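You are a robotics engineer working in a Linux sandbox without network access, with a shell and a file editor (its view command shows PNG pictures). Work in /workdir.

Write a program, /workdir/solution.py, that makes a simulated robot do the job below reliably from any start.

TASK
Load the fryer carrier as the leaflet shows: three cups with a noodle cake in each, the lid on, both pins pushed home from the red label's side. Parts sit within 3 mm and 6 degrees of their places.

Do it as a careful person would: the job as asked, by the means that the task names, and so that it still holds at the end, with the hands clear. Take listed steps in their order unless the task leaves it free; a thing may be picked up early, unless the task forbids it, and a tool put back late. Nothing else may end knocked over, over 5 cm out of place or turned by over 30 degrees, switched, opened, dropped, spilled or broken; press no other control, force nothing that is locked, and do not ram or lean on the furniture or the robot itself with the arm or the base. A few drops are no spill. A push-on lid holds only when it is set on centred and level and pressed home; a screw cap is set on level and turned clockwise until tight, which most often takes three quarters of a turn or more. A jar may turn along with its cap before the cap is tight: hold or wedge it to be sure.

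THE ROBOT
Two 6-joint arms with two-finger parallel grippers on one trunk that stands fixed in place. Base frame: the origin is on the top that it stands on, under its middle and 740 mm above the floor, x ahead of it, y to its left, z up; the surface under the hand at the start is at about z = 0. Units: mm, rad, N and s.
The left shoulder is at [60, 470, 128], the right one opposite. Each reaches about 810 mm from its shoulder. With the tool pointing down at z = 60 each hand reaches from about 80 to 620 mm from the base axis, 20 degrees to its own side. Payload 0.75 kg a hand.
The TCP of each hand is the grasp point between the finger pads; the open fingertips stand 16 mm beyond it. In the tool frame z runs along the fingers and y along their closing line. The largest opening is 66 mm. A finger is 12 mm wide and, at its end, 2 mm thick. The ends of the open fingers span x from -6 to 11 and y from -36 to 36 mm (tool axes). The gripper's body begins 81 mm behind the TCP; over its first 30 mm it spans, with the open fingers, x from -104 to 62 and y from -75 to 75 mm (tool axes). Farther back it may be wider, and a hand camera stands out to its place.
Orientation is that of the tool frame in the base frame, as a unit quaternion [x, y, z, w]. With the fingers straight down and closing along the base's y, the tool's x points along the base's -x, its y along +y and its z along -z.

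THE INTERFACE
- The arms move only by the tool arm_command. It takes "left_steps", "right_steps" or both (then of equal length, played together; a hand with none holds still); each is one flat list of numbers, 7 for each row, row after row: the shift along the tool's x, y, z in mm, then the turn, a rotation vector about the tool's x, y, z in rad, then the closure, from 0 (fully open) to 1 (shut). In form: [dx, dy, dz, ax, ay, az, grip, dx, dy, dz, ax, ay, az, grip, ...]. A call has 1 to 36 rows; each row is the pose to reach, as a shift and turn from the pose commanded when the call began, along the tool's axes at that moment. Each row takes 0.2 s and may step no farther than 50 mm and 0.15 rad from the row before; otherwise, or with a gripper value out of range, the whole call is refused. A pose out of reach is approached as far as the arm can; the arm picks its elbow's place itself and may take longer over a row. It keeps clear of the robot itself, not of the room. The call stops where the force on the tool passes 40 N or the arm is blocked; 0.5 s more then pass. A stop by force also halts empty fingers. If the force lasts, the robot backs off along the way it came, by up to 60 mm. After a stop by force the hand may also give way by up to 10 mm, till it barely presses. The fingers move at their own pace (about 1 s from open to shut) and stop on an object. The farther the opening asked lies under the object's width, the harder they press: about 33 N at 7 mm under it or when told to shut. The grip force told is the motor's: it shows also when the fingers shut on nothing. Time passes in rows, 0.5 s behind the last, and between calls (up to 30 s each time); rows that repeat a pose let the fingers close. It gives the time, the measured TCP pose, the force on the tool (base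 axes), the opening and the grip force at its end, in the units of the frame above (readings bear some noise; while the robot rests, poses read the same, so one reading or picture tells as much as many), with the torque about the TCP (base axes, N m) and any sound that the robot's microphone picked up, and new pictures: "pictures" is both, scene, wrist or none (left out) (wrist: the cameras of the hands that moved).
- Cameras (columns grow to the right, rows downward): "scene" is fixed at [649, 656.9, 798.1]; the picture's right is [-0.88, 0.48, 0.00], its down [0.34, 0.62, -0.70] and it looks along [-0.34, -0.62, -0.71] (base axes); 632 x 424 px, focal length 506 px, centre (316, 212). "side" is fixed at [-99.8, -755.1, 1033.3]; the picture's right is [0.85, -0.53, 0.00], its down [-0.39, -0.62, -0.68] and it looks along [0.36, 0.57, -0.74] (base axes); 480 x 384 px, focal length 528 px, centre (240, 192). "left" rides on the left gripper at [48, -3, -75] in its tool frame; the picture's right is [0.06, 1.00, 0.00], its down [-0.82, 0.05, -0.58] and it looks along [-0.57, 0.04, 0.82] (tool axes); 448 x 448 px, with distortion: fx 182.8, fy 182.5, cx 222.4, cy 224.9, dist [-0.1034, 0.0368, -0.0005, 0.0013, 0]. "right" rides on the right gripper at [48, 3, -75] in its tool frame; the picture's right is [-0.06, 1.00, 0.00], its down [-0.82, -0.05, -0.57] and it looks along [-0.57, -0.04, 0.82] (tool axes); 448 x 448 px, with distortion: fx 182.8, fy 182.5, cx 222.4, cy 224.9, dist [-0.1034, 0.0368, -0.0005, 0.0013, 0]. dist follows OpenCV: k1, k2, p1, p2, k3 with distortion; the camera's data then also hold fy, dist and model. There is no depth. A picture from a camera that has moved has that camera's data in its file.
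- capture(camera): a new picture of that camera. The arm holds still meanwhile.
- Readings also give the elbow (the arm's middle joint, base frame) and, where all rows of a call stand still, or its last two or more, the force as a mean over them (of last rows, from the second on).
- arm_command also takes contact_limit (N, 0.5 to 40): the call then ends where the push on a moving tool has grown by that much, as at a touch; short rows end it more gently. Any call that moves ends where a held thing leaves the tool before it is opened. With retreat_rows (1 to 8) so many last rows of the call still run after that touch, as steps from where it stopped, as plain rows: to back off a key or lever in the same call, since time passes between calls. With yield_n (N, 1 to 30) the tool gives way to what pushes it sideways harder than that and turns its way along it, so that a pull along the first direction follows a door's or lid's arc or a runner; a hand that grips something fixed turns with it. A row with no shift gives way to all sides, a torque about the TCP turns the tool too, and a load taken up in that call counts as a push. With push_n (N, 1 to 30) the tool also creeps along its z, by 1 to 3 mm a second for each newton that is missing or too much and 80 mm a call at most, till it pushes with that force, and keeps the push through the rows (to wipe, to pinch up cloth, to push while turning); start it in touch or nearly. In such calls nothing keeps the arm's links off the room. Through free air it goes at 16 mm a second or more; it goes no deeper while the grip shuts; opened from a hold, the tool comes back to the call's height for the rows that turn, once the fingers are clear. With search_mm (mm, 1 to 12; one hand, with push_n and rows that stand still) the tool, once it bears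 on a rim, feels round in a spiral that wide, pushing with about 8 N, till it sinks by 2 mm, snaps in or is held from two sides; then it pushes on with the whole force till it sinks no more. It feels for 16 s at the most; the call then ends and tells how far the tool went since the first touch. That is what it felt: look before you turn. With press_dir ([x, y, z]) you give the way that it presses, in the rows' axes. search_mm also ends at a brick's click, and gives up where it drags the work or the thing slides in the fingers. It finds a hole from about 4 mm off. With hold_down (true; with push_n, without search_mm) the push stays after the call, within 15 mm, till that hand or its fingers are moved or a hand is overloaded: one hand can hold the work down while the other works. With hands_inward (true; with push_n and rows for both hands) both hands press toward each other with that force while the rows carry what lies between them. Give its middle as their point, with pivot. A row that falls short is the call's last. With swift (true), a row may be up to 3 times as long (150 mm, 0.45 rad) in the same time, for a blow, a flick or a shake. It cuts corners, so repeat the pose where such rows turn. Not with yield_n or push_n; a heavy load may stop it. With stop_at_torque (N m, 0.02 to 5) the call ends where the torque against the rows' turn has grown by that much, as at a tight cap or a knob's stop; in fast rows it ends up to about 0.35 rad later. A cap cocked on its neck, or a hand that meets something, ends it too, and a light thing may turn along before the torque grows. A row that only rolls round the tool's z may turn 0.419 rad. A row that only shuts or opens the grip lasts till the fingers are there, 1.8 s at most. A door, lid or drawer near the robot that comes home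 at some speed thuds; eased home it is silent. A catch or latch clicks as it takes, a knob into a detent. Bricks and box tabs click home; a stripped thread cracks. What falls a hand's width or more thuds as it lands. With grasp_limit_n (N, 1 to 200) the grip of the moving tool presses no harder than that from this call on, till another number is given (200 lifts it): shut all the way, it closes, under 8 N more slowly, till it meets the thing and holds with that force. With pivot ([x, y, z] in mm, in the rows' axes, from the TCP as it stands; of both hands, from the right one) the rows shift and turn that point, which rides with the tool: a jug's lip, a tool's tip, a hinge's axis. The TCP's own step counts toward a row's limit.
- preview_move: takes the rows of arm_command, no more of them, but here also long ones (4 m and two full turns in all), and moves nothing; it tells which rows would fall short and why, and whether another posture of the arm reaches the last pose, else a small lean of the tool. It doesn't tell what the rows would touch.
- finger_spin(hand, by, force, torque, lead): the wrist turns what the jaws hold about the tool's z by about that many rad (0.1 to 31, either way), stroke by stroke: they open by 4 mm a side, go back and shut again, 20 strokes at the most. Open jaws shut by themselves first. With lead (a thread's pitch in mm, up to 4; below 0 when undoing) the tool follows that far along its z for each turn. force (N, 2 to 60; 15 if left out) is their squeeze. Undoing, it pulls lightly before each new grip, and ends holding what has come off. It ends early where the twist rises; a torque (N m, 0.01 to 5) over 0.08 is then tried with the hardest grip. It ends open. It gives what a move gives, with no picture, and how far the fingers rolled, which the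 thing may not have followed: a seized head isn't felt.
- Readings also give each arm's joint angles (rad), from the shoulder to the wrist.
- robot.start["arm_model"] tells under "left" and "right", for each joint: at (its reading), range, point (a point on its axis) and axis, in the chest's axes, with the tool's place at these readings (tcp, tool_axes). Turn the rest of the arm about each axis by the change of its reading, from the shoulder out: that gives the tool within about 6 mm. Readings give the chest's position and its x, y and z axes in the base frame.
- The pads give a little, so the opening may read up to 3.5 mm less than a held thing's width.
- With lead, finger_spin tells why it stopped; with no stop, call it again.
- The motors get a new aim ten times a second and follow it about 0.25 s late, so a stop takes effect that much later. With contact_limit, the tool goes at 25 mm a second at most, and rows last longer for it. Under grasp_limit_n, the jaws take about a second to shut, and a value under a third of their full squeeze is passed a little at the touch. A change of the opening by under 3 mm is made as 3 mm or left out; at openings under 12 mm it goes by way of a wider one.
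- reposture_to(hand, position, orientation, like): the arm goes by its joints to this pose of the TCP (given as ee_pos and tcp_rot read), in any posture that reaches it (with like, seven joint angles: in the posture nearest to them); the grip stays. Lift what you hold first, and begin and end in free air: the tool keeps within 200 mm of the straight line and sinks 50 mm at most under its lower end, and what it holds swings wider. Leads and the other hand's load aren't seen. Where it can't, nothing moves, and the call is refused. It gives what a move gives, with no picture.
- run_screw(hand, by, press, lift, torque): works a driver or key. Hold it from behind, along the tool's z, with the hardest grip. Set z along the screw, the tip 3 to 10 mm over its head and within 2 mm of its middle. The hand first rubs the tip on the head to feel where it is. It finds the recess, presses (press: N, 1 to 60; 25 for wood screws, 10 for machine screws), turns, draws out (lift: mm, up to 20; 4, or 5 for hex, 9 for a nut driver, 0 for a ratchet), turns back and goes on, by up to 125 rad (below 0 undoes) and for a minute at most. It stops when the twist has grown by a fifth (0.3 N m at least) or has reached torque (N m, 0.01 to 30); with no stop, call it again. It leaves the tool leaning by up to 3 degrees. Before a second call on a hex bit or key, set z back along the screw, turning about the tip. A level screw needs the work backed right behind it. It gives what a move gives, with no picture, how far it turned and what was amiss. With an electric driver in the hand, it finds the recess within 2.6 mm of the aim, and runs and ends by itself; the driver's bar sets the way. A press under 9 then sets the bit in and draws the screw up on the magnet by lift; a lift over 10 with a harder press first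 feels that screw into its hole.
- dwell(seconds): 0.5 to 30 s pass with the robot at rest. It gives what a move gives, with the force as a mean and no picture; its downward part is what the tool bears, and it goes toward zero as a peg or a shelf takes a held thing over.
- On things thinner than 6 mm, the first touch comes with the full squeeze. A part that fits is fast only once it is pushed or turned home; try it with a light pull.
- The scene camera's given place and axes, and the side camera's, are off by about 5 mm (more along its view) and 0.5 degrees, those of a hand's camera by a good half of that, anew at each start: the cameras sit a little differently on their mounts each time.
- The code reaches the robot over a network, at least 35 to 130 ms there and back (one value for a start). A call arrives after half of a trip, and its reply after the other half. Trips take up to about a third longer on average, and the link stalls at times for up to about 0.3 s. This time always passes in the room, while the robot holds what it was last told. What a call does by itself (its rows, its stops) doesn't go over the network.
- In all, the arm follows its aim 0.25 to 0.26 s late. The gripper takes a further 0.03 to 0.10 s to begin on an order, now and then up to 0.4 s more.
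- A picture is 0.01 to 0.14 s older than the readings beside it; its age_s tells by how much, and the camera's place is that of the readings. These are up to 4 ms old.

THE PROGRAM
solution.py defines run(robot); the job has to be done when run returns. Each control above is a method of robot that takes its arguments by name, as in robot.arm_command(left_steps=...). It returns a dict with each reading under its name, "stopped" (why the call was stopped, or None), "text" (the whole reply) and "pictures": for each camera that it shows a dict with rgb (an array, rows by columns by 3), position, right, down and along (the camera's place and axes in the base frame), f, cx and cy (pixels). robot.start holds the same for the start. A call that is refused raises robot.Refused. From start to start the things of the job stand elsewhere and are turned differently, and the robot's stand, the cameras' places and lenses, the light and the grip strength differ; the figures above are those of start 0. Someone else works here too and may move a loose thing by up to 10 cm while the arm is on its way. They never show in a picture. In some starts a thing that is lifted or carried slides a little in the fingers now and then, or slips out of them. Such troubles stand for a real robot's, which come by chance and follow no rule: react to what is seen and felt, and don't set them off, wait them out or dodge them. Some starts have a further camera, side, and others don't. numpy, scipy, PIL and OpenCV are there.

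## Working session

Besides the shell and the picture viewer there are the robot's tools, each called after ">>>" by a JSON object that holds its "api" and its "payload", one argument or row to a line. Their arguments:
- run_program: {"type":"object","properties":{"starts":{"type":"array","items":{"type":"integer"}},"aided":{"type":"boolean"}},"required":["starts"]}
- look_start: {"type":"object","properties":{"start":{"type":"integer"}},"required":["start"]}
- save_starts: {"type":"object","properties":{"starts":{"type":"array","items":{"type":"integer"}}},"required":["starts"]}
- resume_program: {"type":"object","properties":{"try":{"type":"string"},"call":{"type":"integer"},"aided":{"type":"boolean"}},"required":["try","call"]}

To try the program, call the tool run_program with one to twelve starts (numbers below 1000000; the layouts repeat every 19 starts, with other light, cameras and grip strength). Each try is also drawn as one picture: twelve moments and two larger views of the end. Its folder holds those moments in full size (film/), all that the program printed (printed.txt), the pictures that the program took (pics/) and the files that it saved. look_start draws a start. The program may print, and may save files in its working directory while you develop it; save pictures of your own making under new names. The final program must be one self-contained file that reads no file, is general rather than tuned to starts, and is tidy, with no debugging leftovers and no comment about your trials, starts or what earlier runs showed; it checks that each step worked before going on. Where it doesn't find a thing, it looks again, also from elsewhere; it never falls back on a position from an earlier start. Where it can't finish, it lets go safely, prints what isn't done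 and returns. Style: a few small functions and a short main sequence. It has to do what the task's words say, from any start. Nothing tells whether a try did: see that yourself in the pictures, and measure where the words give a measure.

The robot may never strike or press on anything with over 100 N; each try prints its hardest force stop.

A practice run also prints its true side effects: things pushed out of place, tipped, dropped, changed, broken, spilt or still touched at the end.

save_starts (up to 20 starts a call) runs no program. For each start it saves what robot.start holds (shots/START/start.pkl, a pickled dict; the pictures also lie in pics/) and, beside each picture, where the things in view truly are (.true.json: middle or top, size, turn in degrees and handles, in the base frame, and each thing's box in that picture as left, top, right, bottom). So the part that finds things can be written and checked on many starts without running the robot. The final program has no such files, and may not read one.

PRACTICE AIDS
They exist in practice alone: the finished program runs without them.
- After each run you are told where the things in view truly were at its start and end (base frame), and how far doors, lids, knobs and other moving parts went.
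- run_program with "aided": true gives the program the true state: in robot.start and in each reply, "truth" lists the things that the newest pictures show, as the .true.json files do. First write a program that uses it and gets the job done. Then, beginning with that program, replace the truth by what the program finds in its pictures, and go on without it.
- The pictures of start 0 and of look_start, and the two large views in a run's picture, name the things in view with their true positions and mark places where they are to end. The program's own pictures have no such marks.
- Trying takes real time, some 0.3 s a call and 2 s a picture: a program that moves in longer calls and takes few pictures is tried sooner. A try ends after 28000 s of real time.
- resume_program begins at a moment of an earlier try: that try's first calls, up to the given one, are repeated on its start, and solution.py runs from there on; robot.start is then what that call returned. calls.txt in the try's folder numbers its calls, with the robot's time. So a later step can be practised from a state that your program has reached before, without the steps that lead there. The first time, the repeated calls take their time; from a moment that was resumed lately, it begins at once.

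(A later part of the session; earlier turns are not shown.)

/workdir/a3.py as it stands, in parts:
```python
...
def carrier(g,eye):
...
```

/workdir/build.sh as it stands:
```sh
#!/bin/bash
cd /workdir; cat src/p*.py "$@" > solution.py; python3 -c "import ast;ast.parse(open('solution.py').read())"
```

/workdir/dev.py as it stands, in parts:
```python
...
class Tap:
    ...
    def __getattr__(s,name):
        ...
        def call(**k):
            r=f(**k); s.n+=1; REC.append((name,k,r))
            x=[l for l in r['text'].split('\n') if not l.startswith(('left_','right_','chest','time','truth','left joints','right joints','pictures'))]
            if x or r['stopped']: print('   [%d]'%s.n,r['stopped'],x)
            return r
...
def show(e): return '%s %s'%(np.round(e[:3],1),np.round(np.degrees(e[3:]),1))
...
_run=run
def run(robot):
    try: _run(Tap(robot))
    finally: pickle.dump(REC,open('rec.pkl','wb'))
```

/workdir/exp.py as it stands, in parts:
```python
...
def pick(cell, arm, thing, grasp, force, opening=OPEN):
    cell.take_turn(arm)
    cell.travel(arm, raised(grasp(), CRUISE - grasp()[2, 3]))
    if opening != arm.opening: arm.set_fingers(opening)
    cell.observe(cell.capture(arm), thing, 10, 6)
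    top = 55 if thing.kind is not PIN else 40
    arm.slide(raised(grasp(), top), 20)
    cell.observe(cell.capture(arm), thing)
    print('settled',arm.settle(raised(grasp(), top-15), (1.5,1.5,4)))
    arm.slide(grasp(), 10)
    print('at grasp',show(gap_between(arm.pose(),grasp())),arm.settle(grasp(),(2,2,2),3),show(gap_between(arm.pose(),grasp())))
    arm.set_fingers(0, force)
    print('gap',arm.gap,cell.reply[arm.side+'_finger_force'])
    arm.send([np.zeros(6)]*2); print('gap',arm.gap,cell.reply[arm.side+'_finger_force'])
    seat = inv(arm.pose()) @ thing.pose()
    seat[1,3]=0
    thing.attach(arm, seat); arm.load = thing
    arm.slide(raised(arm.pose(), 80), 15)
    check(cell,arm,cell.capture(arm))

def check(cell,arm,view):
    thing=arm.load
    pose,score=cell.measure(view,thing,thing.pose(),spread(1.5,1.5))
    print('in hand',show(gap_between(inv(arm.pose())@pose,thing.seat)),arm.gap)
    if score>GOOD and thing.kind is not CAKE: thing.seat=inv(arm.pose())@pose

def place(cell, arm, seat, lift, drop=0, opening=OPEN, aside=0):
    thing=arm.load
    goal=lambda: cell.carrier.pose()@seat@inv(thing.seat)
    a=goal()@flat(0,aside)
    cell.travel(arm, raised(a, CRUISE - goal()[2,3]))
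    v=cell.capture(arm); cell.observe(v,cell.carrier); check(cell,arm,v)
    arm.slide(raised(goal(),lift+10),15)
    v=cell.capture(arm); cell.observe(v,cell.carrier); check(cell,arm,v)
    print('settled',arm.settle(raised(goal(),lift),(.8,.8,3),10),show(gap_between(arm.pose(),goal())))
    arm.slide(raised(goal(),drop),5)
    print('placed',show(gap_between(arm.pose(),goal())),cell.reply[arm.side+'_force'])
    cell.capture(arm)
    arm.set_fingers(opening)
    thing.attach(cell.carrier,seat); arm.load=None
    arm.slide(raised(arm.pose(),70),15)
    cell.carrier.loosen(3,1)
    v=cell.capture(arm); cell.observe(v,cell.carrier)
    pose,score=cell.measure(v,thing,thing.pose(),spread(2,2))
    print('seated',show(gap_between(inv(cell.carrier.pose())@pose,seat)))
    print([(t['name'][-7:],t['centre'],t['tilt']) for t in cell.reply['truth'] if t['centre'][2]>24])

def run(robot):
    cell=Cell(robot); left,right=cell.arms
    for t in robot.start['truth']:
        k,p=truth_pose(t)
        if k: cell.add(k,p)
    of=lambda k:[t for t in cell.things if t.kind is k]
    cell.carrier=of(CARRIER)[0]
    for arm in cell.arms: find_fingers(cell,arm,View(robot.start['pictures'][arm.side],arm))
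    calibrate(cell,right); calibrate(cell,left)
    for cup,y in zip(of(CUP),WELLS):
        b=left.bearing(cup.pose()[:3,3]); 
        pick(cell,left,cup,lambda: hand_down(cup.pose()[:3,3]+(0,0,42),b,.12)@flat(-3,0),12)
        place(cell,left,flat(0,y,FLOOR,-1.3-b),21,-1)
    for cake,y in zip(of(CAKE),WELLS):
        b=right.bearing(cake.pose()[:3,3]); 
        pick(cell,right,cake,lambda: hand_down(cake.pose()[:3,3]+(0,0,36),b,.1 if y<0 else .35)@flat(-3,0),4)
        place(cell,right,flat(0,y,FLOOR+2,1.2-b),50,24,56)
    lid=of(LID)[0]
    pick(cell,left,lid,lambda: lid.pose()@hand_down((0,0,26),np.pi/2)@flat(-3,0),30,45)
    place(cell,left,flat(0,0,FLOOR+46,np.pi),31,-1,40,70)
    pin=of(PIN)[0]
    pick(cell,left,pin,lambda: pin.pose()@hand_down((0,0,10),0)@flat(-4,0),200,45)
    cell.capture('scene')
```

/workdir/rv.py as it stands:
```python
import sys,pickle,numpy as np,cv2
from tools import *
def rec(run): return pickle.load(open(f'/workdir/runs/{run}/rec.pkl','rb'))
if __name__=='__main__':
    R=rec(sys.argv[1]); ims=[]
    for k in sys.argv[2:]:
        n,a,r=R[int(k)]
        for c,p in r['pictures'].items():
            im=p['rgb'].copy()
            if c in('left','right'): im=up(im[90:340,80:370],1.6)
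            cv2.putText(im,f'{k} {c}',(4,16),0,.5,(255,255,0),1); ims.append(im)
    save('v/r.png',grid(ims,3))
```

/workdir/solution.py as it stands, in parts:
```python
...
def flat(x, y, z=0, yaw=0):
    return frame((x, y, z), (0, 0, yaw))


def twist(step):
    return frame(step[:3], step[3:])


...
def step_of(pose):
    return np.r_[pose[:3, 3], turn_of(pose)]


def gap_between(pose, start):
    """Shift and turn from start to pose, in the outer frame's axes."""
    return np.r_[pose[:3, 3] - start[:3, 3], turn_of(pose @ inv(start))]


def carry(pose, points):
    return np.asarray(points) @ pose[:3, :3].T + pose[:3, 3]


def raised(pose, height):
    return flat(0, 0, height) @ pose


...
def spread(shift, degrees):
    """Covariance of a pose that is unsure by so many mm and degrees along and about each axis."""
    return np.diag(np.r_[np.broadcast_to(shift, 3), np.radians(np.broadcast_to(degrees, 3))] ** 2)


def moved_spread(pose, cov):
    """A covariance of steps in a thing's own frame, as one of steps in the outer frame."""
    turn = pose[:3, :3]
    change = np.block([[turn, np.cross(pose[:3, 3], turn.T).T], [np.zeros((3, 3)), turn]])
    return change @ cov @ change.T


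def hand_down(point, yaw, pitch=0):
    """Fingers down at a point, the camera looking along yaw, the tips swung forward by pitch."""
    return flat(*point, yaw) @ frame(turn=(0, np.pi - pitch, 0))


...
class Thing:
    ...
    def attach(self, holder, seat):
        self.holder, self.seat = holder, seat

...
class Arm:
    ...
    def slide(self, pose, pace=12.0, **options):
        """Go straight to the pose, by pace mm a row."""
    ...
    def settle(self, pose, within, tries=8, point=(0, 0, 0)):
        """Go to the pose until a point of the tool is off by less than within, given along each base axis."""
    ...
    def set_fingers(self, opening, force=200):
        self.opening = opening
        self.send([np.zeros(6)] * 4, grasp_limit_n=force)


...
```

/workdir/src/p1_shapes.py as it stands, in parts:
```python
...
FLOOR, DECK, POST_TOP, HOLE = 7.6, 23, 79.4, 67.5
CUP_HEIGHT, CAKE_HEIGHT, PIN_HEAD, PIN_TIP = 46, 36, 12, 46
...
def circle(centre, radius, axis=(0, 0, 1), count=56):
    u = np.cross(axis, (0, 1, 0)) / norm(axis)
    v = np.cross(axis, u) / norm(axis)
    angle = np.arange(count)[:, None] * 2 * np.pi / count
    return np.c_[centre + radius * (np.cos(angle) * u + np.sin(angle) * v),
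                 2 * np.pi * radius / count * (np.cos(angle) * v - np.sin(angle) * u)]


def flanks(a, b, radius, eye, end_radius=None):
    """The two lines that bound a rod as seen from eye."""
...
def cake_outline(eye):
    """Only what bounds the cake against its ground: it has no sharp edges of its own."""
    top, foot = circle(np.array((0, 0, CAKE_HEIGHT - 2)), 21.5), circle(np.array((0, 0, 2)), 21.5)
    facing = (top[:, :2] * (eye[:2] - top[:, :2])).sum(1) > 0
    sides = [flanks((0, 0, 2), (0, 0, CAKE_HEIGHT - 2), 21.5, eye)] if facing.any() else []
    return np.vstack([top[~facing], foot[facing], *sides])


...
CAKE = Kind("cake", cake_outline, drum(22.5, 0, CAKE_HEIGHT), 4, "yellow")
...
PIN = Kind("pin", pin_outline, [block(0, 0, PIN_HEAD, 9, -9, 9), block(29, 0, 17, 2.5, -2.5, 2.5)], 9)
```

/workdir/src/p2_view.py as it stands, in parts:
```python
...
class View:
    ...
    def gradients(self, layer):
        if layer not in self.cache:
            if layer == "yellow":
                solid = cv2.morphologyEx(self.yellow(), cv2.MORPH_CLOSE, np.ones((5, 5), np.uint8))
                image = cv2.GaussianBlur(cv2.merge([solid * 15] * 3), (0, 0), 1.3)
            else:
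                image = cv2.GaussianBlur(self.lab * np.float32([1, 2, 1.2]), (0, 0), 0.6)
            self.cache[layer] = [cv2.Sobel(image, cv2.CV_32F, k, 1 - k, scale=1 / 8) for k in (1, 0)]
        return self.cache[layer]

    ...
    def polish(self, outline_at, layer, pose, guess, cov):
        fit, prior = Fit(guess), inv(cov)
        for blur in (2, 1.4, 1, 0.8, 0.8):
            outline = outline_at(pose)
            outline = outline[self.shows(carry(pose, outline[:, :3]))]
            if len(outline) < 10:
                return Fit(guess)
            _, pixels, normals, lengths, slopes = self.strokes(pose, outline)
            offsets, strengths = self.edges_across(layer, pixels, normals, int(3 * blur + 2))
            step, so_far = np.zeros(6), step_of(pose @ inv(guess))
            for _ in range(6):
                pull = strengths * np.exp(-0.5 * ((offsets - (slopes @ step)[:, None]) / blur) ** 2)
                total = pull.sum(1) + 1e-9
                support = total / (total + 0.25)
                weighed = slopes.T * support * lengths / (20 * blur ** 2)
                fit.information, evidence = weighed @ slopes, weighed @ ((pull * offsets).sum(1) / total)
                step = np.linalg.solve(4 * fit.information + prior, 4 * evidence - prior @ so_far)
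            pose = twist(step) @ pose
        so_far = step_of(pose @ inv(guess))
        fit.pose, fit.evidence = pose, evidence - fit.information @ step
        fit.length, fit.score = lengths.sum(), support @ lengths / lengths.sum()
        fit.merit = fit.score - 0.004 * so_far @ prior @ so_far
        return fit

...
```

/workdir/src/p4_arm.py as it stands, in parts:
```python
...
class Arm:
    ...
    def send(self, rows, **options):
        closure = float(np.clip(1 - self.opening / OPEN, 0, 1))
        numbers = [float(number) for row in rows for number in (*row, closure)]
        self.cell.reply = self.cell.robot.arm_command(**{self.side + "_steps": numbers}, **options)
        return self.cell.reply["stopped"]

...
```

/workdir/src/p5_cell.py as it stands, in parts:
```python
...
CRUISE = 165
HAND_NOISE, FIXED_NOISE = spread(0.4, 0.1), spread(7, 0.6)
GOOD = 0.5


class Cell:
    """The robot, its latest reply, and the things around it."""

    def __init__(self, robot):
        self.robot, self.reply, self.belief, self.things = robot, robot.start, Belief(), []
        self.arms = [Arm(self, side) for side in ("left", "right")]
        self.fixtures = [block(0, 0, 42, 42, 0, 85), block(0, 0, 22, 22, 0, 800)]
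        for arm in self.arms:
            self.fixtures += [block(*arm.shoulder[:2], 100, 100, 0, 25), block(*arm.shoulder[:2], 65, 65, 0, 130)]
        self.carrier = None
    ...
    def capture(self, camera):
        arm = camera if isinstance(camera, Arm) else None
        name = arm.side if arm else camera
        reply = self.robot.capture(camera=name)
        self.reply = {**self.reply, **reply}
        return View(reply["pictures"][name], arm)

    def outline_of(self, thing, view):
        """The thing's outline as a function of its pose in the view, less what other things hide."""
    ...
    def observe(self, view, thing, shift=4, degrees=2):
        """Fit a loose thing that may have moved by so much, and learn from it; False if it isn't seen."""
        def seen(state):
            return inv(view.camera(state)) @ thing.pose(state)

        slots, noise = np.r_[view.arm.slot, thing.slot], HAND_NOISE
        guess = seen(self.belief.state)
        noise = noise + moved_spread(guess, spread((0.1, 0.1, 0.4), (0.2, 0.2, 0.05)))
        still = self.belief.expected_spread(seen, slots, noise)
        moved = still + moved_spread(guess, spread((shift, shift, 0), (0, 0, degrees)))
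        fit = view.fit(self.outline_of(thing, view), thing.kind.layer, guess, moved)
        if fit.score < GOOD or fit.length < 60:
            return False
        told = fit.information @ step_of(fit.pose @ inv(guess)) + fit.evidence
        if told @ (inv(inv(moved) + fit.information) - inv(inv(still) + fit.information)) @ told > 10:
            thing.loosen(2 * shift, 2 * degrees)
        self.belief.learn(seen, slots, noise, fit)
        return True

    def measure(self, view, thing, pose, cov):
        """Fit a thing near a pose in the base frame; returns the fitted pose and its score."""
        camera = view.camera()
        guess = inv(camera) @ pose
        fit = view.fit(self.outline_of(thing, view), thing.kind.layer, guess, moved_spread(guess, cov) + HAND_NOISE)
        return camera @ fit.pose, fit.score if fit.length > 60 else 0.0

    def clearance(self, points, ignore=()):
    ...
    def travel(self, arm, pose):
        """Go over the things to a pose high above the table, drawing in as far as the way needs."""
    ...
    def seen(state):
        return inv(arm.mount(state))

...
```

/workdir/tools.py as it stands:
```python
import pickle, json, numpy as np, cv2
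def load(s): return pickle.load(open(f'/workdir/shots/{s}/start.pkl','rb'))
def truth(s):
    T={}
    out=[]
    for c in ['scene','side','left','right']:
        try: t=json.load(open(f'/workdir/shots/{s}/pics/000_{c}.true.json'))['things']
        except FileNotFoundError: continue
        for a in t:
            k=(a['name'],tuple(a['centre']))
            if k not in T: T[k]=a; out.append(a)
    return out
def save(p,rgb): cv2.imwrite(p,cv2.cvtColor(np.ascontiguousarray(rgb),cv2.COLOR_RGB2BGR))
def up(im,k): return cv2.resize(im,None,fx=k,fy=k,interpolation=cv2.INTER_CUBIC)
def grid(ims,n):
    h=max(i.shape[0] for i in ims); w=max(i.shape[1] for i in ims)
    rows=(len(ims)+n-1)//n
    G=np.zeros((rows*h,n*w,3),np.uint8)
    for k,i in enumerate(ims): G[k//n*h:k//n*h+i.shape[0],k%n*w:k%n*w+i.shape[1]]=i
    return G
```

```bash
cd /workdir && python3 - <<'E'
import re
def sub(f,a,b):
    s=open(f).read(); assert a in s,(f,a); open(f,'w').write(s.replace(a,b))
sub('src/p1_shapes.py','''    top, foot = circle(np.array((0, 0, CAKE_HEIGHT - 2)), 21.5), circle(np.array((0, 0, 2)), 21.5)
    facing = (top[:, :2] * (eye[:2] - top[:, :2])).sum(1) > 0
    sides = [flanks((0, 0, 2), (0, 0, CAKE_HEIGHT - 2), 21.5, eye)] if facing.any() else []
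''','''    top, foot = circle(np.array((0, 0, 31)), 22.5), circle(np.array((0, 0, 4)), 22.5)
    facing = (top[:, :2] * (eye[:2] - top[:, :2])).sum(1) > 0
    sides = [flanks((0, 0, 4), (0, 0, 31), 22.5, eye)] if facing.any() else []
''')
sub('src/p2_view.py','''cv2.GaussianBlur(cv2.merge([solid * 15] * 3), (0, 0), 1.3)''','''cv2.GaussianBlur(cv2.merge([solid * 30] * 3), (0, 0), 2)''')
sub('src/p2_view.py','''        for blur in (2, 1.4, 1, 0.8, 0.8):
''','''        ragged = 2.2 * self.picture["f"] / norm(guess[:3, 3]) if layer == "yellow" else 0
        for blur in np.hypot((2, 1.4, 1, 0.8, 0.8), ragged):
''')
sub('src/p5_cell.py','''        slots, noise = np.r_[view.arm.slot, thing.slot], HAND_NOISE
        guess = seen(self.belief.state)
        noise = noise + moved_spread(guess, spread((0.1, 0.1, 0.4), (0.2, 0.2, 0.05)))
''','''        slots, guess = np.r_[view.arm.slot, thing.slot], seen(self.belief.state)
        noise = fit_noise(thing.kind, guess)
''')
sub('src/p5_cell.py','''        fit = view.fit(self.outline_of(thing, view), thing.kind.layer, guess, moved_spread(guess, cov) + HAND_NOISE)
        return camera @ fit.pose, fit.score if fit.length > 60 else 0.0
''','''        moved, noise = moved_spread(guess, cov), fit_noise(thing.kind, guess)
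        fit = view.fit(self.outline_of(thing, view), thing.kind.layer, guess, moved + noise)
        step = moved @ inv(moved + noise) @ step_of(fit.pose @ inv(guess))
        return camera @ twist(step) @ guess, fit.score if fit.length > 60 else 0.0
''')
sub('src/p5_cell.py','''HAND_NOISE, FIXED_NOISE = spread(0.4, 0.1), spread(7, 0.6)
GOOD = 0.5

''','''GOOD = 0.5


def fit_noise(kind, pose):
    """What a fit may be off by although the outline lies on the edges. A cake's size tells little of its distance."""
    noise = spread(0.3, 0.1) + moved_spread(pose, spread((0.1, 0.1, 0.4), (0.2, 0.2, 0.05)))
    if kind is CAKE:
        sight = np.r_[carry(pose, (0, 0, CAKE_HEIGHT / 2)), 0, 0, 0]
        noise += 0.005 * np.outer(sight, sight) + spread(0.8, 0)
    return noise

''')
sub('dev.py',"""'right joints','pictures'))]""","""'right joints','pictures','stops so far','taken'))]""")
s=open('exp.py').read()
s=s.replace("""    arm.slide(grasp(), 10)
""","""    arm.slide(raised(grasp(),8), 12); arm.slide(grasp(), 5)
""")
s=s.replace("if score>GOOD and thing.kind is not CAKE:","if score>GOOD:")
s=s.replace("""    print('placed',""","""    for _ in range(2):
        if gap_between(arm.pose(),goal())[2]>drop+1.5: print('again',show(gap_between(arm.pose(),goal()))); arm.slide(raised(goal(),drop),5)
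    print('placed',""")
s=s.replace("print([(t['name'][-7:],t['centre'],t['tilt']) for t in cell.reply['truth'] if t['centre'][2]>24])","tr(cell)")
s=s.replace("def run(robot):","""def tr(cell): print('   ',[(t['name'][-4:],*t['centre'],t['yaw'],t['tilt']) for t in cell.reply['truth'] if t['centre'][2]>24 and 'leaf' not in t['name']])

def lock(cell,arm,y):
    pin=arm.load
    goal=lambda out: cell.carrier.pose()@flat(-8-PIN_HEAD-out,y,HOLE)@inv(pin.seat)
    cell.travel(arm,raised(goal(55),CRUISE-goal(0)[2,3]))
    v=cell.capture(arm); cell.observe(v,cell.carrier); check(cell,arm,v)
    arm.slide(raised(goal(55),25),15)
    v=cell.capture(arm); cell.observe(v,cell.carrier); check(cell,arm,v)
    arm.slide(goal(46),8)
    v=cell.capture(arm); cell.observe(v,cell.carrier); check(cell,arm,v); tr(cell)
    print('settled',arm.settle(goal(38),(1.5,.8,.8),10,carry(pin.seat,(PIN_TIP,0,0))),show(gap_between(arm.pose(),goal(0))))
    v=cell.capture(arm); tr(cell)
    for out in (32,26,20,14,9,5,2,0,-2,-4,-6):
        arm.slide(goal(out),3)
        print('out',out,show(gap_between(arm.pose(),goal(0))),cell.reply[arm.side+'_force'])
        v=cell.capture(arm); tr(cell)
    arm.set_fingers(35); pin.attach(cell.carrier,flat(-8-PIN_HEAD,y,HOLE)); arm.load=None
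    arm.slide(raised(arm.pose(),50),10)
    v=cell.capture(arm); tr(cell); cell.observe(v,cell.carrier,10,5)
    pose,score=cell.measure(v,pin,pin.pose(),spread(2,2))
    print('seated',show(gap_between(inv(cell.carrier.pose())@pose,pin.seat)))

def run(robot):""")
s=s.replace("place(cell,right,flat(0,y,FLOOR+2,1.2-b),50,24,56)","place(cell,right,flat(0,y,FLOOR+2,1.2-b),50,30,56)")
s=s[:s.index("    pin=of(PIN)[0]")]+"""    for pin,y in zip(of(PIN),(112,-112)):
        pick(cell,left,pin,lambda: pin.pose()@hand_down((0,0,10),0)@flat(-4,0),200,45)
        lock(cell,left,y)
    cell.capture('scene')
"""
open('exp.py','w').write(s)
E
./build.sh exp.py dev.py && cp solution.py sol_007.py
```

```text
(no output)
```

>>> {"api": "run_program", "payload": {
  "starts": [0],
  "aided": true
}}

```text
start 0: the program ran to its end; ended at 457 s after 325 calls; force stops 0; side effects: carrier cup is still touched; carrier cake is still touched; picture: runs/007_start0/film.png
truly, at the start (base frame, mm): fryer carrier middle [364.0, 50.0, 43.0], turned -90.0 degrees; perforated steel cup middle [294.0, 276.0, 23.0], turned -109.0 degrees; small noodle cake middle [247.0, -193.0, 22.0], turned -97.0 degrees; perforated steel cup middle [254.0, 415.0, 23.0], turned -97.0 degrees; small noodle cake middle [302.0, -275.0, 22.0], turned -57.0 degrees; perforated steel cup middle [194.0, 26.0, 23.0], turned -5.0 degrees; small noodle cake middle [376.0, -208.0, 22.0], turned -17.0 degrees; carrier lid middle [541.0, 280.0, 16.0], turned 165.0 degrees; brass locking pin middle [188.0, 247.0, 9.0], turned -64.0 degrees; brass locking pin middle [169.0, 172.0, 9.0], turned 120.0 degrees; white cake dish middle [307.0, -237.0, 8.0], turned -97.0 degrees; leaflet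 middle [610.0, -162.0, 133.0], turned -87.0 degrees
truly, at the end (base frame, mm): fryer carrier middle [402.0, 49.0, 43.0], turned -91.0 degrees; perforated steel cup middle [327.0, -18.0, 31.0], turned -144.0 degrees; small noodle cake middle [329.0, -18.0, 30.0], turned -77.0 degrees; perforated steel cup middle [179.0, 361.0, 23.0], turned -99.0 degrees; small noodle cake middle [329.0, 46.0, 26.0], turned -38.0 degrees; perforated steel cup middle [300.0, -474.0, 191.0], turned -77.0 degrees; small noodle cake middle [302.0, -474.0, 204.0], turned -57.0 degrees; carrier lid middle [328.0, 51.0, 65.0], turned 89.0 degrees; brass locking pin middle [300.0, 161.0, 63.0], turned -88.0 degrees; brass locking pin middle [299.0, -60.0, 67.0], turned -94.0 degrees; white cake dish middle [307.0, -237.0, 8.0], turned -97.0 degrees; leaflet middle [610.0, -162.0, 133.0], turned -87.0 degrees
, 302.0, -474.0, 204.0, -57.0, 19), (' lid', 322.0, 49.0, 65.0, 87.0, 6), (' pin', 297.0, 159.0, 63.0, -89.0, 13), (' pin', 289.0, -61.0, 67.0, -98.0, 1)]
out 0 [-1.5 -1.9 -1.3] [-0.3  0.  -0.3] [-0.5, -15.8, 11.0]
    [('rier', 396.0, 44.0, 43.0, -93.0, 0), (' cup', 318.0, -21.0, 31.0, -146.0, 0), ('cake', 320.0, -20.0, 30.0, -79.0, 0), ('cake', 322.0, 44.0, 26.0, -39.0, 0), (' cup', 300.0, -474.0, 192.0, -77.0, 15), ('cake', 302.0, -474.0, 204.0, -57.0, 19), (' lid', 322.0, 49.0, 66.0, 87.0, 6), (' pin', 297.0, 159.0, 63.0, -90.0, 13), (' pin', 289.0, -61.0, 66.0, -98.0, 1)]
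out -2 [ 5.3 -0.4 -0.6] [-0.1  0.1  0.1] [-9.5, 7.4, 2.0]
    [('rier', 400.0, 47.0, 43.0, -92.0, 0), (' cup', 324.0, -19.0, 31.0, -145.0, 0), ('cake', 326.0, -18.0, 30.0, -78.0, 0), ('cake', 327.0, 46.0, 26.0, -38.0, 0), (' cup', 300.0, -474.0, 192.0, -77.0, 15), ('cake', 302.0, -474.0, 204.0, -57.0, 19), (' lid', 326.0, 51.0, 66.0, 88.0, 6), (' pin', 299.0, 160.0, 63.0, -89.0, 13), (' pin', 296.0, -59.0, 66.0, -97.0, 1)]
out -4 [ 5.6 -0.   0.2] [ 0.2  0.1 -0.1] [-0.7, -9.2, 1.8]
    [('rier', 401.0, 48.0, 43.0, -92.0, 0), (' cup', 324.0, -18.0, 31.0, -145.0, 0), ('cake', 326.0, -18.0, 30.0, -78.0, 0), ('cake', 327.0, 46.0, 26.0, -38.0, 0), (' cup', 300.0, -474.0, 191.0, -77.0, 15), ('cake', 302.0, -474.0, 204.0, -57.0, 19), (' lid', 327.0, 52.0, 65.0, 88.0, 6), (' pin', 299.0, 161.0, 63.0, -89.0, 13), (' pin', 296.0, -59.0, 67.0, -98.0, 1)]
out -6 [ 7.3 -0.6 -0.6] [ 0.1 -0.   0.3] [-15.0, 23.6, 0.7]
    [('rier', 402.0, 48.0, 43.0, -91.0, 0), (' cup', 326.0, -19.0, 31.0, -145.0, 0), ('cake', 328.0, -18.0, 30.0, -77.0, 0), ('cake', 328.0, 46.0, 26.0, -38.0, 0), (' cup', 300.0, -474.0, 192.0, -77.0, 15), ('cake', 302.0, -474.0, 204.0, -57.0, 19), (' lid', 328.0, 51.0, 65.0, 89.0, 6), (' pin', 299.0, 160.0, 63.0, -88.0, 13), (' pin', 298.0, -59.0, 66.0, -97.0, 1)]
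    [('rier', 402.0, 49.0, 43.0, -91.0, 0), (' cup', 327.0, -18.0, 31.0, -144.0, 0), ('cake', 329.0, -18.0, 30.0, -77.0, 0), ('cake', 329.0, 46.0, 26.0, -38.0, 0), (' cup', 300.0, -474.0, 191.0, -77.0, 15), ('cake', 302.0, -474.0, 204.0, -57.0, 19), (' lid', 328.0, 51.0, 65.0, 89.0, 6), (' pin', 300.0, 161.0, 63.0, -88.0, 13), (' pin', 299.0, -60.0, 67.0, -94.0, 4)]
  fit 96 [324] observe carrier score 0.66 len 241 moved [19.  -1.6  0.2] [-0.1 -0.   7.3] at [328.5  50.5   0.2]
  fit 97 [324] measure pin score 0.50 len 231 moved [-1.3 -4.9  2.5] [-1.  -0.5 -2.3] at [305.5 -65.9  70. ]
seated [-1.1 -4.7  2.4] [-1.  -0.5 -2.2]
```

```bash
cd /workdir && python3 - <<'E'
import re
L=open('runs/007_start0/printed.txt').read().split('\n')
for l in L:
    if 'fit' in l:
        m=re.match(r'\s*fit (\d+) \[(\d+)\] (\w+) (\w+) score ([\d.]+) len (\d+) moved (\[.*?\])',l)
        if int(m[1])>12 and (m[4]!='carrier' or float(m[5])<.6): print(' f',m[1],m[2],m[3][:3],m[4],m[5],m[7])
    elif l.startswith('    [('):
        T=eval(l); print('   T',' '.join('%s(%d,%d,%d|%d,%d)'%t for t in T if t[0] in(' pin','rier') or 'out' not in last))
    elif l.startswith(('in hand','settled True\n','at grasp')) or l=='settled True': pass
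    else: print(l[:110])
    if not l.startswith('    [('): last=l
E
```

```text
right [-0.5 -0.4 -0.1  2.6  0.7  1.1  0.1  0.   0.  -0.1 -0.1  0.   0.  -0.   0.1] [3.2 1.6 2.5]
left [ 1.1  0.5 -0.7 -3.1  1.2 -2.8  0.   0.   0.1  0.1 -0.  -0.   0.  -0.1 -0. ] [ 0.4  1.9 -0.1]
 f 13 24 obs cup 0.72 [-1.2  1.6  0.6]
 f 14 26 obs cup 0.74 [-0.   0.6  0.4]
gap 55.5 10.2
gap 55.5 9.8
 f 15 35 mea cup 0.73 [-0.9  0.8  0.5]
 f 17 38 mea cup 0.72 [ 0.3  0.  -0. ]
 f 19 40 mea cup 0.68 [ 0.2  0.  -0.2]
settled True [ 0.2  0.1 20.5] [-0.1  0.2  0.2]
again [-0.7 -0.1  1.6] [-0.3  0.1 -0. ]
again [-0.2 -1.2  1. ] [-0.3  0.1 -0.1]
placed [ 0.4 -1.1  0.1] [-0.2 -0.3 -0.1] [-0.7, 0.0, 5.9]
 f 21 49 mea cup 0.61 [-0.8 -0.6  0.2]
seated [-0.8 -0.5  0.2] [0.6 1.  0. ]
   T rier(364,50,43|-90,0)  cup(290,-19,31|-144,0)
 f 22 52 obs cup 0.73 [-0.7  0.8  0.4]
 f 23 54 obs cup 0.08 [ 0.7 -2.8 -0.2]
gap 0.0 0.1
gap 0.0 0.0
 f 24 63 mea cup 0.08 [ 1.  -0.8  0.5]
 f 26 66 mea cup 0.32 [ 1.5  0.3 -1.8]
 f 28 68 mea cup 0.40 [-1.5  4.5 -4.9]
settled True [-0.3 -0.6 21.1] [ 0.1 -0.2 -0.1]
placed [ 0.6  0.7 -1.9] [-0.1 -0.1  0.1] [1.3, -2.3, 5.3]
 f 30 74 mea cup 0.31 [-1.1  1.5  0.1]
seated [-1.   1.5  0.1] [-2.8 -1.6 -0. ]
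   T rier(364,50,43|-90,0)  cup(290,-19,31|-144,0)
 f 31 77 obs cup 0.71 [-1.   0.4 -0.2]
 f 32 79 obs cup 0.70 [-0.4  1.2 -0.8]
gap 55.5 9.6
gap 55.5 9.3
 f 33 89 mea cup 0.72 [0.4 0.1 1.3]
 f 35 92 mea cup 0.71 [0.  0.2 0.3]
 f 37 94 mea cup 0.66 [ 0.3 -0.1 -0.2]
settled True [ 0.  -0.6 20.9] [ 0.  -0.2 -0.2]
again [-0.2  2.2  4.3] [-0.4  0.  -0.1]
placed [ 1.  -1.1 -1.5] [-0.4 -0.1  0. ] [-7.1, 9.9, 2.3]
 f 39 107 mea cup 0.59 [-0.6 -0.8 -5.3]
seated [-0.6 -0.8 -5. ] [ 0.6 -0.3 -0. ]
   T rier(365,50,43|-90,0)  cup(290,-19,31|-144,0)  cup(290,118,31|-8,0)
 f 40 111 obs cake 0.79 [-4.   1.1  7.4]
 f 41 113 obs cake 0.78 [-0.1 -0.8  4.5]
gap 38.0 8.9
gap 38.4 5.1
 f 42 121 mea cake 0.74 [ 1.8  2.5 -1.7]
 f 44 124 mea cake 0.73 [ 0.7  1.7 -1.7]
 f 46 126 mea cake 0.75 [ 1.   1.2 -2.3]
settled True [-0.4 -0.5 49.4] [-0.1 -0.   0.2]
placed [ 0.6 -1.  29.6] [-0.1 -0.1  0. ] [-0.6, 2.8, 4.0]
 f 48 132 mea cake 0.00 [0. 0. 0.]
seated [ 0. -0.  0.] [ 0. -0.  0.]
   T rier(365,50,43|-90,0)  cup(290,-18,31|-143,0) cake(292,-18,30|-76,0)  cup(290,118,31|-8,0)
 f 49 136 obs cake 0.77 [-3.6 -0.4  5. ]
 f 50 138 obs cake 0.76 [-0.5 -1.2  2.8]
gap 38.4 1.8
gap 38.8 4.7
 f 51 146 mea cake 0.71 [ 3.5  2.1 -0.8]
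 f 53 149 mea cake 0.73 [ 1.   2.3 -2. ]
 f 55 151 mea cake 0.73 [ 0.9  2.2 -2.1]
settled True [ 0.1  0.1 49.1] [-0.  -0.1 -0.1]
placed [ 1.7 -0.4 29.9] [-0.1 -0.2 -0.3] [0.9, 2.8, 5.4]
 f 57 158 mea cake 0.00 [0. 0. 0.]
seated [ 0. -0.  0.] [ 0.  0. -0.]
   T rier(365,50,43|-90,0)  cup(290,-18,31|-143,0) cake(292,-18,30|-76,0) cake(291,46,26|-37,0)  cup(290,118,31|-8,0)
 f 58 162 obs cake 0.78 [-3.2 -0.9  6.2]
 f 59 164 obs cake 0.78 [-1.  -1.2  4.5]
gap 40.3 3.0
gap 40.3 2.3
 f 60 173 mea cake 0.74 [1.4 0.7 1.6]
 f 62 176 mea cake 0.75 [ 0.5  1.4 -0.8]
 f 64 178 mea cake 0.75 [ 0.4  0.2 -0.3]
settled True [-0.5  0.4 49.2] [ 0.1 -0.1 -0. ]
placed [ 0.  -1.5 23.4] [-0.2  0.1  0.2] [7.4, 21.6, -0.8]
 f 66 192 mea cake 0.00 [0. 0. 0.]
seated [ 0. -0.  0.] [0. 0. 0.]
   T rier(365,50,43|-90,0)  cup(290,-18,31|-143,0) cake(292,-18,30|-76,0) cake(291,46,26|-37,0)  cup(291,118,100|-9,2) cake(290,117,111|12,1)
 f 67 197 obs lid 0.64 [-0.5  1.   0.4]
 f 68 199 obs lid 0.68 [-0.7  0.2  0.4]
gap 15.6 32.6
gap 15.6 32.6
 f 69 208 mea lid 0.72 [-0.1  0.  -0.1]
 f 71 211 mea lid 0.71 [-0.   0.1  0.5]
 f 73 213 mea lid 0.72 [-0.  -0.7 -0.4]
settled True [-0.5  0.5 29.6] [0.  0.1 0. ]
again [0.5 0.2 2.3] [-0.5 -0.1  0. ]
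placed [-0.1  0.2 -0.6] [-0.  -0.3  0.1] [-7.5, 13.9, -3.4]
 f 75 221 mea lid 0.59 [1.7 2.2 2.2]
seated [1.6 2.2 2. ] [-3.1 -2.3 -0.7]
   T rier(365,50,43|-90,0)  cup(290,-18,31|-143,0) cake(292,-18,30|-76,0) cake(291,46,26|-37,0)  cup(299,-474,193|-78,18) cake(302,-474,204|-57,20)  lid(291,51,65|90,6)
 f 76 224 obs pin 0.75 [-0.2  3.1 -0.1]
 f 77 226 obs pin 0.75 [-1.  -0.2  0.3]
gap 17.5 33.2
gap 17.5 32.8
 f 78 235 mea pin 0.74 [0.3 0.1 0.1]
 f 80 238 mea pin 0.75 [-0.1 -0.1  0.1]
 f 82 240 mea pin 0.72 [-0.  0. -0.]
 f 84 242 mea pin 0.72 [-0.1  0.1  0.5]
   T rier(365,50,43|-90,0)  cup(290,-18,31|-143,0) cake(292,-18,30|-76,0) cake(291,46,26|-37,0)  cup(300,-474,192|-78,17) cake(302,-474,204|-57,20)  lid(291,51,65|90,6)  pin(241,162,66|-90,2)
settled True [-37.8   0.   -0.4] [ 0.1 -0.1  0. ]
   T rier(365,50,43|-90,0)  cup(290,-18,31|-143,0) cake(292,-18,30|-76,0) cake(291,46,26|-37,0)  cup(300,-474,192|-78,17) cake(302,-474,204|-57,20)  lid(291,51,65|90,6)  pin(250,162,66|-90,2)
out 32 [-32.   -0.6   1. ] [-0.1 -0.   0.1] [-7.4, 8.6, -2.5]
   T rier(365,50,43|-90,0)  pin(255,161,67|-89,2)
out 26 [-29.   -1.1   1.5] [-0.2  0.4  0. ] [-10.5, 9.7, -0.7]
   T rier(365,49,43|-90,0)  pin(258,161,67|-89,2)
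out 20 [-21.4  -0.6   0.6] [-0.1  0.1  0. ] [-10.1, 10.1, 2.3]
   T rier(368,48,43|-92,0)  pin(266,162,67|-89,1)
out 14 [-13.7   0.4   0.2] [-0.2 -0.  -0.2] [-10.7, 8.6, 1.7]
   T rier(372,47,43|-93,0)  pin(273,163,67|-89,1)
out 9 [-8.7  0.4  0.2] [ 0.2 -0.3 -0.1] [-10.9, 10.0, 0.4]
   T rier(374,46,43|-94,0)  pin(278,163,67|-89,0)
out 5 [-4.   0.6 -0.1] [ 0.2  0.2 -0.3] [-11.3, 9.1, 2.1]
   T rier(377,44,43|-95,0)  pin(283,163,67|-89,0)
out 2 [-2.4  0.9 -0.2] [ 0.1  0.2 -0.2] [-11.2, 8.8, 2.1]
   T rier(378,44,43|-96,0)  pin(285,163,67|-89,0)
out 0 [ 1.2  0.7 -0.6] [ 0.2 -0.1  0.6] [-11.1, 8.7, 2.8]
   T rier(380,43,43|-97,0)  pin(288,163,67|-89,1)
out -2 [ 4.   0.4 -0.1] [-0.1 -0.   0.4] [-11.8, 10.9, 0.3]
   T rier(381,42,43|-97,0)  pin(291,163,66|-89,1)
out -4 [ 4.2  0.7 -0.8] [0.2 0.1 0.3] [-11.2, 11.9, 0.6]
   T rier(381,42,43|-97,0)  pin(292,163,66|-89,1)
out -6 [ 8.1  0.8 -1.1] [ 0.3 -0.   0.2] [-12.1, 11.5, 0.8]
   T rier(383,41,43|-98,0)  pin(295,163,66|-89,1)
   T rier(383,41,43|-98,0)  pin(295,164,64|-94,11)
 f 86 270 mea pin 0.55 [-1.3  0.6  2.4]
seated [-1.3  0.4  2.2] [ 0.8 -0.6  1.9]
 f 87 275 obs pin 0.68 [-0.8  1.8 -0.1]
 f 88 277 obs pin 0.74 [ 0.4 -0.2  0.1]
gap 17.5 32.9
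gap 17.5 32.4
 f 89 286 mea pin 0.66 [ 0.2  0.  -0.1]
 f 91 290 mea pin 0.73 [-0.4  0.1  0.9]
 f 93 292 mea pin 0.70 [0.1 0.1 0.1]
 f 95 294 mea pin 0.72 [ 0.  -0.1 -0.2]
   T rier(383,41,43|-98,0)  cup(299,-16,31|-151,0) cake(302,-16,30|-84,0) cake(310,47,26|-45,0)  cup(300,-474,192|-77,15) cake(302,-474,204|-57,19)  lid(309,53,66|82,5)  pin(295,164,64|-94,11)  pin(244,-51,66|-98,2)
settled True [-36.8   5.5  -0.7] [ 0.1 -0.1  0.1]
   T rier(383,41,43|-98,0)  cup(299,-16,31|-152,0) cake(302,-16,30|-84,0) cake(310,47,26|-45,0)  cup(300,-474,192|-77,15) cake(302,-474,204|-57,19)  lid(310,53,66|82,4)  pin(295,164,64|-94,12)  pin(254,-53,66|-97,2)
out 32 [-32.8   4.9   0.9] [-0.1  0.2  0. ] [-10.2, 22.4, -2.7]
   T rier(383,41,43|-98,0)  pin(295,164,64|-94,12)  pin(259,-54,67|-97,2)
out 26 [-29.3   2.8   1.5] [-0.1  0.3  0.1] [-10.4, 22.0, -1.3]
   T rier(383,41,43|-98,0)  pin(295,164,64|-94,12)  pin(262,-56,68|-97,2)
out 20 [-22.8   1.6   1.3] [ 0.1  0.3 -0.4] [-13.6, 24.4, -1.0]
   T rier(385,41,43|-97,0)  pin(295,163,63|-94,12)  pin(268,-57,67|-98,2)
out 14 [-14.9   0.5   0.7] [-0.1 -0.1 -0.6] [-14.7, 23.6, -0.9]
   T rier(388,41,43|-96,0)  pin(296,162,63|-92,12)  pin(276,-59,67|-98,1)
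out 9 [-10.   -1.    1.1] [-0.2 -0.1 -0.3] [-15.0, 22.8, -2.4]
   T rier(391,42,43|-95,0)  pin(296,160,63|-91,12)  pin(281,-60,67|-98,1)
out 5 [-5.4 -1.8  1.7] [-0.4 -0.2 -0.1] [-16.1, 22.1, -0.9]
   T rier(393,43,43|-94,0)  pin(296,160,63|-90,12)  pin(285,-61,67|-97,1)
out 2 [-1.4 -2.1  0.9] [-0.5 -0.1 -0.2] [-15.8, 20.3, -0.8]
   T rier(396,44,43|-93,0)  pin(297,159,63|-89,13)  pin(289,-61,67|-98,1)
out 0 [-1.5 -1.9 -1.3] [-0.3  0.  -0.3] [-0.5, -15.8, 11.0]
   T rier(396,44,43|-93,0)  pin(297,159,63|-90,13)  pin(289,-61,66|-98,1)
out -2 [ 5.3 -0.4 -0.6] [-0.1  0.1  0.1] [-9.5, 7.4, 2.0]
   T rier(400,47,43|-92,0)  pin(299,160,63|-89,13)  pin(296,-59,66|-97,1)
out -4 [ 5.6 -0.   0.2] [ 0.2  0.1 -0.1] [-0.7, -9.2, 1.8]
   T rier(401,48,43|-92,0)  pin(299,161,63|-89,13)  pin(296,-59,67|-98,1)
out -6 [ 7.3 -0.6 -0.6] [ 0.1 -0.   0.3] [-15.0, 23.6, 0.7]
   T rier(402,48,43|-91,0)  pin(299,160,63|-88,13)  pin(298,-59,66|-97,1)
   T rier(402,49,43|-91,0)  pin(300,161,63|-88,13)  pin(299,-60,67|-94,4)
 f 97 324 mea pin 0.50 [-1.3 -4.9  2.5]
seated [-1.1 -4.7  2.4] [-1.  -0.5 -2.2]
```

```bash
cd /workdir && python3 - <<'E'
from rv import *
R=rec('007_start0')
ks=[k for k in range(240,272) if R[k][0]=='capture']; print(ks)
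ims=[]
for k in (ks[1],ks[2],ks[4],ks[6],ks[-2],ks[-1]):
    im=R[k][2]['pictures']['left']['rgb']; c=im[150:280,160:290] if k!=ks[-1] else im[130:260,160:290]; c=up(c,3.4); cv2.putText(c,str(k),(4,16),0,.5,(255,0,0),1); ims.append(c)
save('v/r.png',grid(ims,3))
for k in range(174,192):
    n,a,r=R[k]
    if n=='arm_command': print(k,len(a['right_steps'])//7,np.round(a['right_steps'][-7:],1),r['right_ee_pos'],r['right_finger_gap'],r['right_force'])
E
```

```text
[240, 242, 245, 247, 249, 251, 253, 255, 257, 259, 261, 263, 265, 267, 270]
174 4 [-17.9  -3.5 -47.2   0.    0.    0.    1. ] [378.3, -205.2, 165.3] 40.3 [0.7, 0.6, -8.1]
175 23 [-1.450e+02  3.062e+02  4.740e+01 -2.000e-01 -1.000e-01 -5.000e-01
  1.000e+00] [290.8, 123.9, 170.7] 40.3 [-8.0, -24.6, -7.4]
177 6 [38.8  4.5 74.7 -0.   0.1  0.   1. ] [288.5, 123.5, 93.0] 40.3 [1.5, 4.3, 4.8]
179 2 [-3.  -1.7 -6.7 -0.  -0.   0.   1. ] [287.6, 123.9, 88.9] 40.3 [4.8, 12.9, 4.4]
180 2 [ 1.  -2.4 -0.9  0.   0.  -0.   1. ] [289.4, 121.1, 82.5] 40.3 [6.2, 18.8, 2.6]
181 2 [-4.3  1.9 -7.8  0.  -0.  -0.   1. ] [289.5, 120.3, 82.6] 40.3 [4.7, 11.1, -1.8]
182 2 [-4.1  0.6 -6.5  0.  -0.   0.   1. ] [288.8, 121.8, 85.8] 40.3 [-1.0, -4.5, -5.3]
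183 2 [-2.6  0.9 -4.2 -0.  -0.   0.   1. ] [288.4, 123.0, 87.3] 40.3 [0.3, -1.3, -5.4]
184 2 [ 1.9 -0.4  0.3  0.   0.   0.   1. ] [288.5, 123.3, 89.0] 40.3 [7.5, 20.6, -0.6]
185 2 [ 1.2 -0.3 -1.5  0.   0.  -0.   1. ] [288.8, 120.7, 89.0] 40.3 [1.5, 2.6, -5.3]
186 2 [-3.3  1.   1.2 -0.  -0.   0.   1. ] [289.1, 125.5, 96.3] 40.3 [8.9, 23.8, 2.2]
187 2 [ 7.2 -3.3 10.1  0.   0.   0.   1. ] [288.7, 122.5, 89.4] 40.3 [2.0, 5.9, -1.5]
188 5 [ 6.3  0.7 17.4 -0.  -0.  -0.   1. ] [289.3, 120.9, 63.7] 40.3 [7.4, 21.6, -0.8]
190 4 [0.  0.  0.  0.  0.  0.  0.2] [289.3, 120.9, 63.8] 41.0 [8.1, 23.2, 0.8]
191 6 [-24.6  -3.5 -72.3   0.   -0.1   0.    0.2] [289.4, 121.1, 133.0] 41.4 [9.1, 25.8, 2.4]
```

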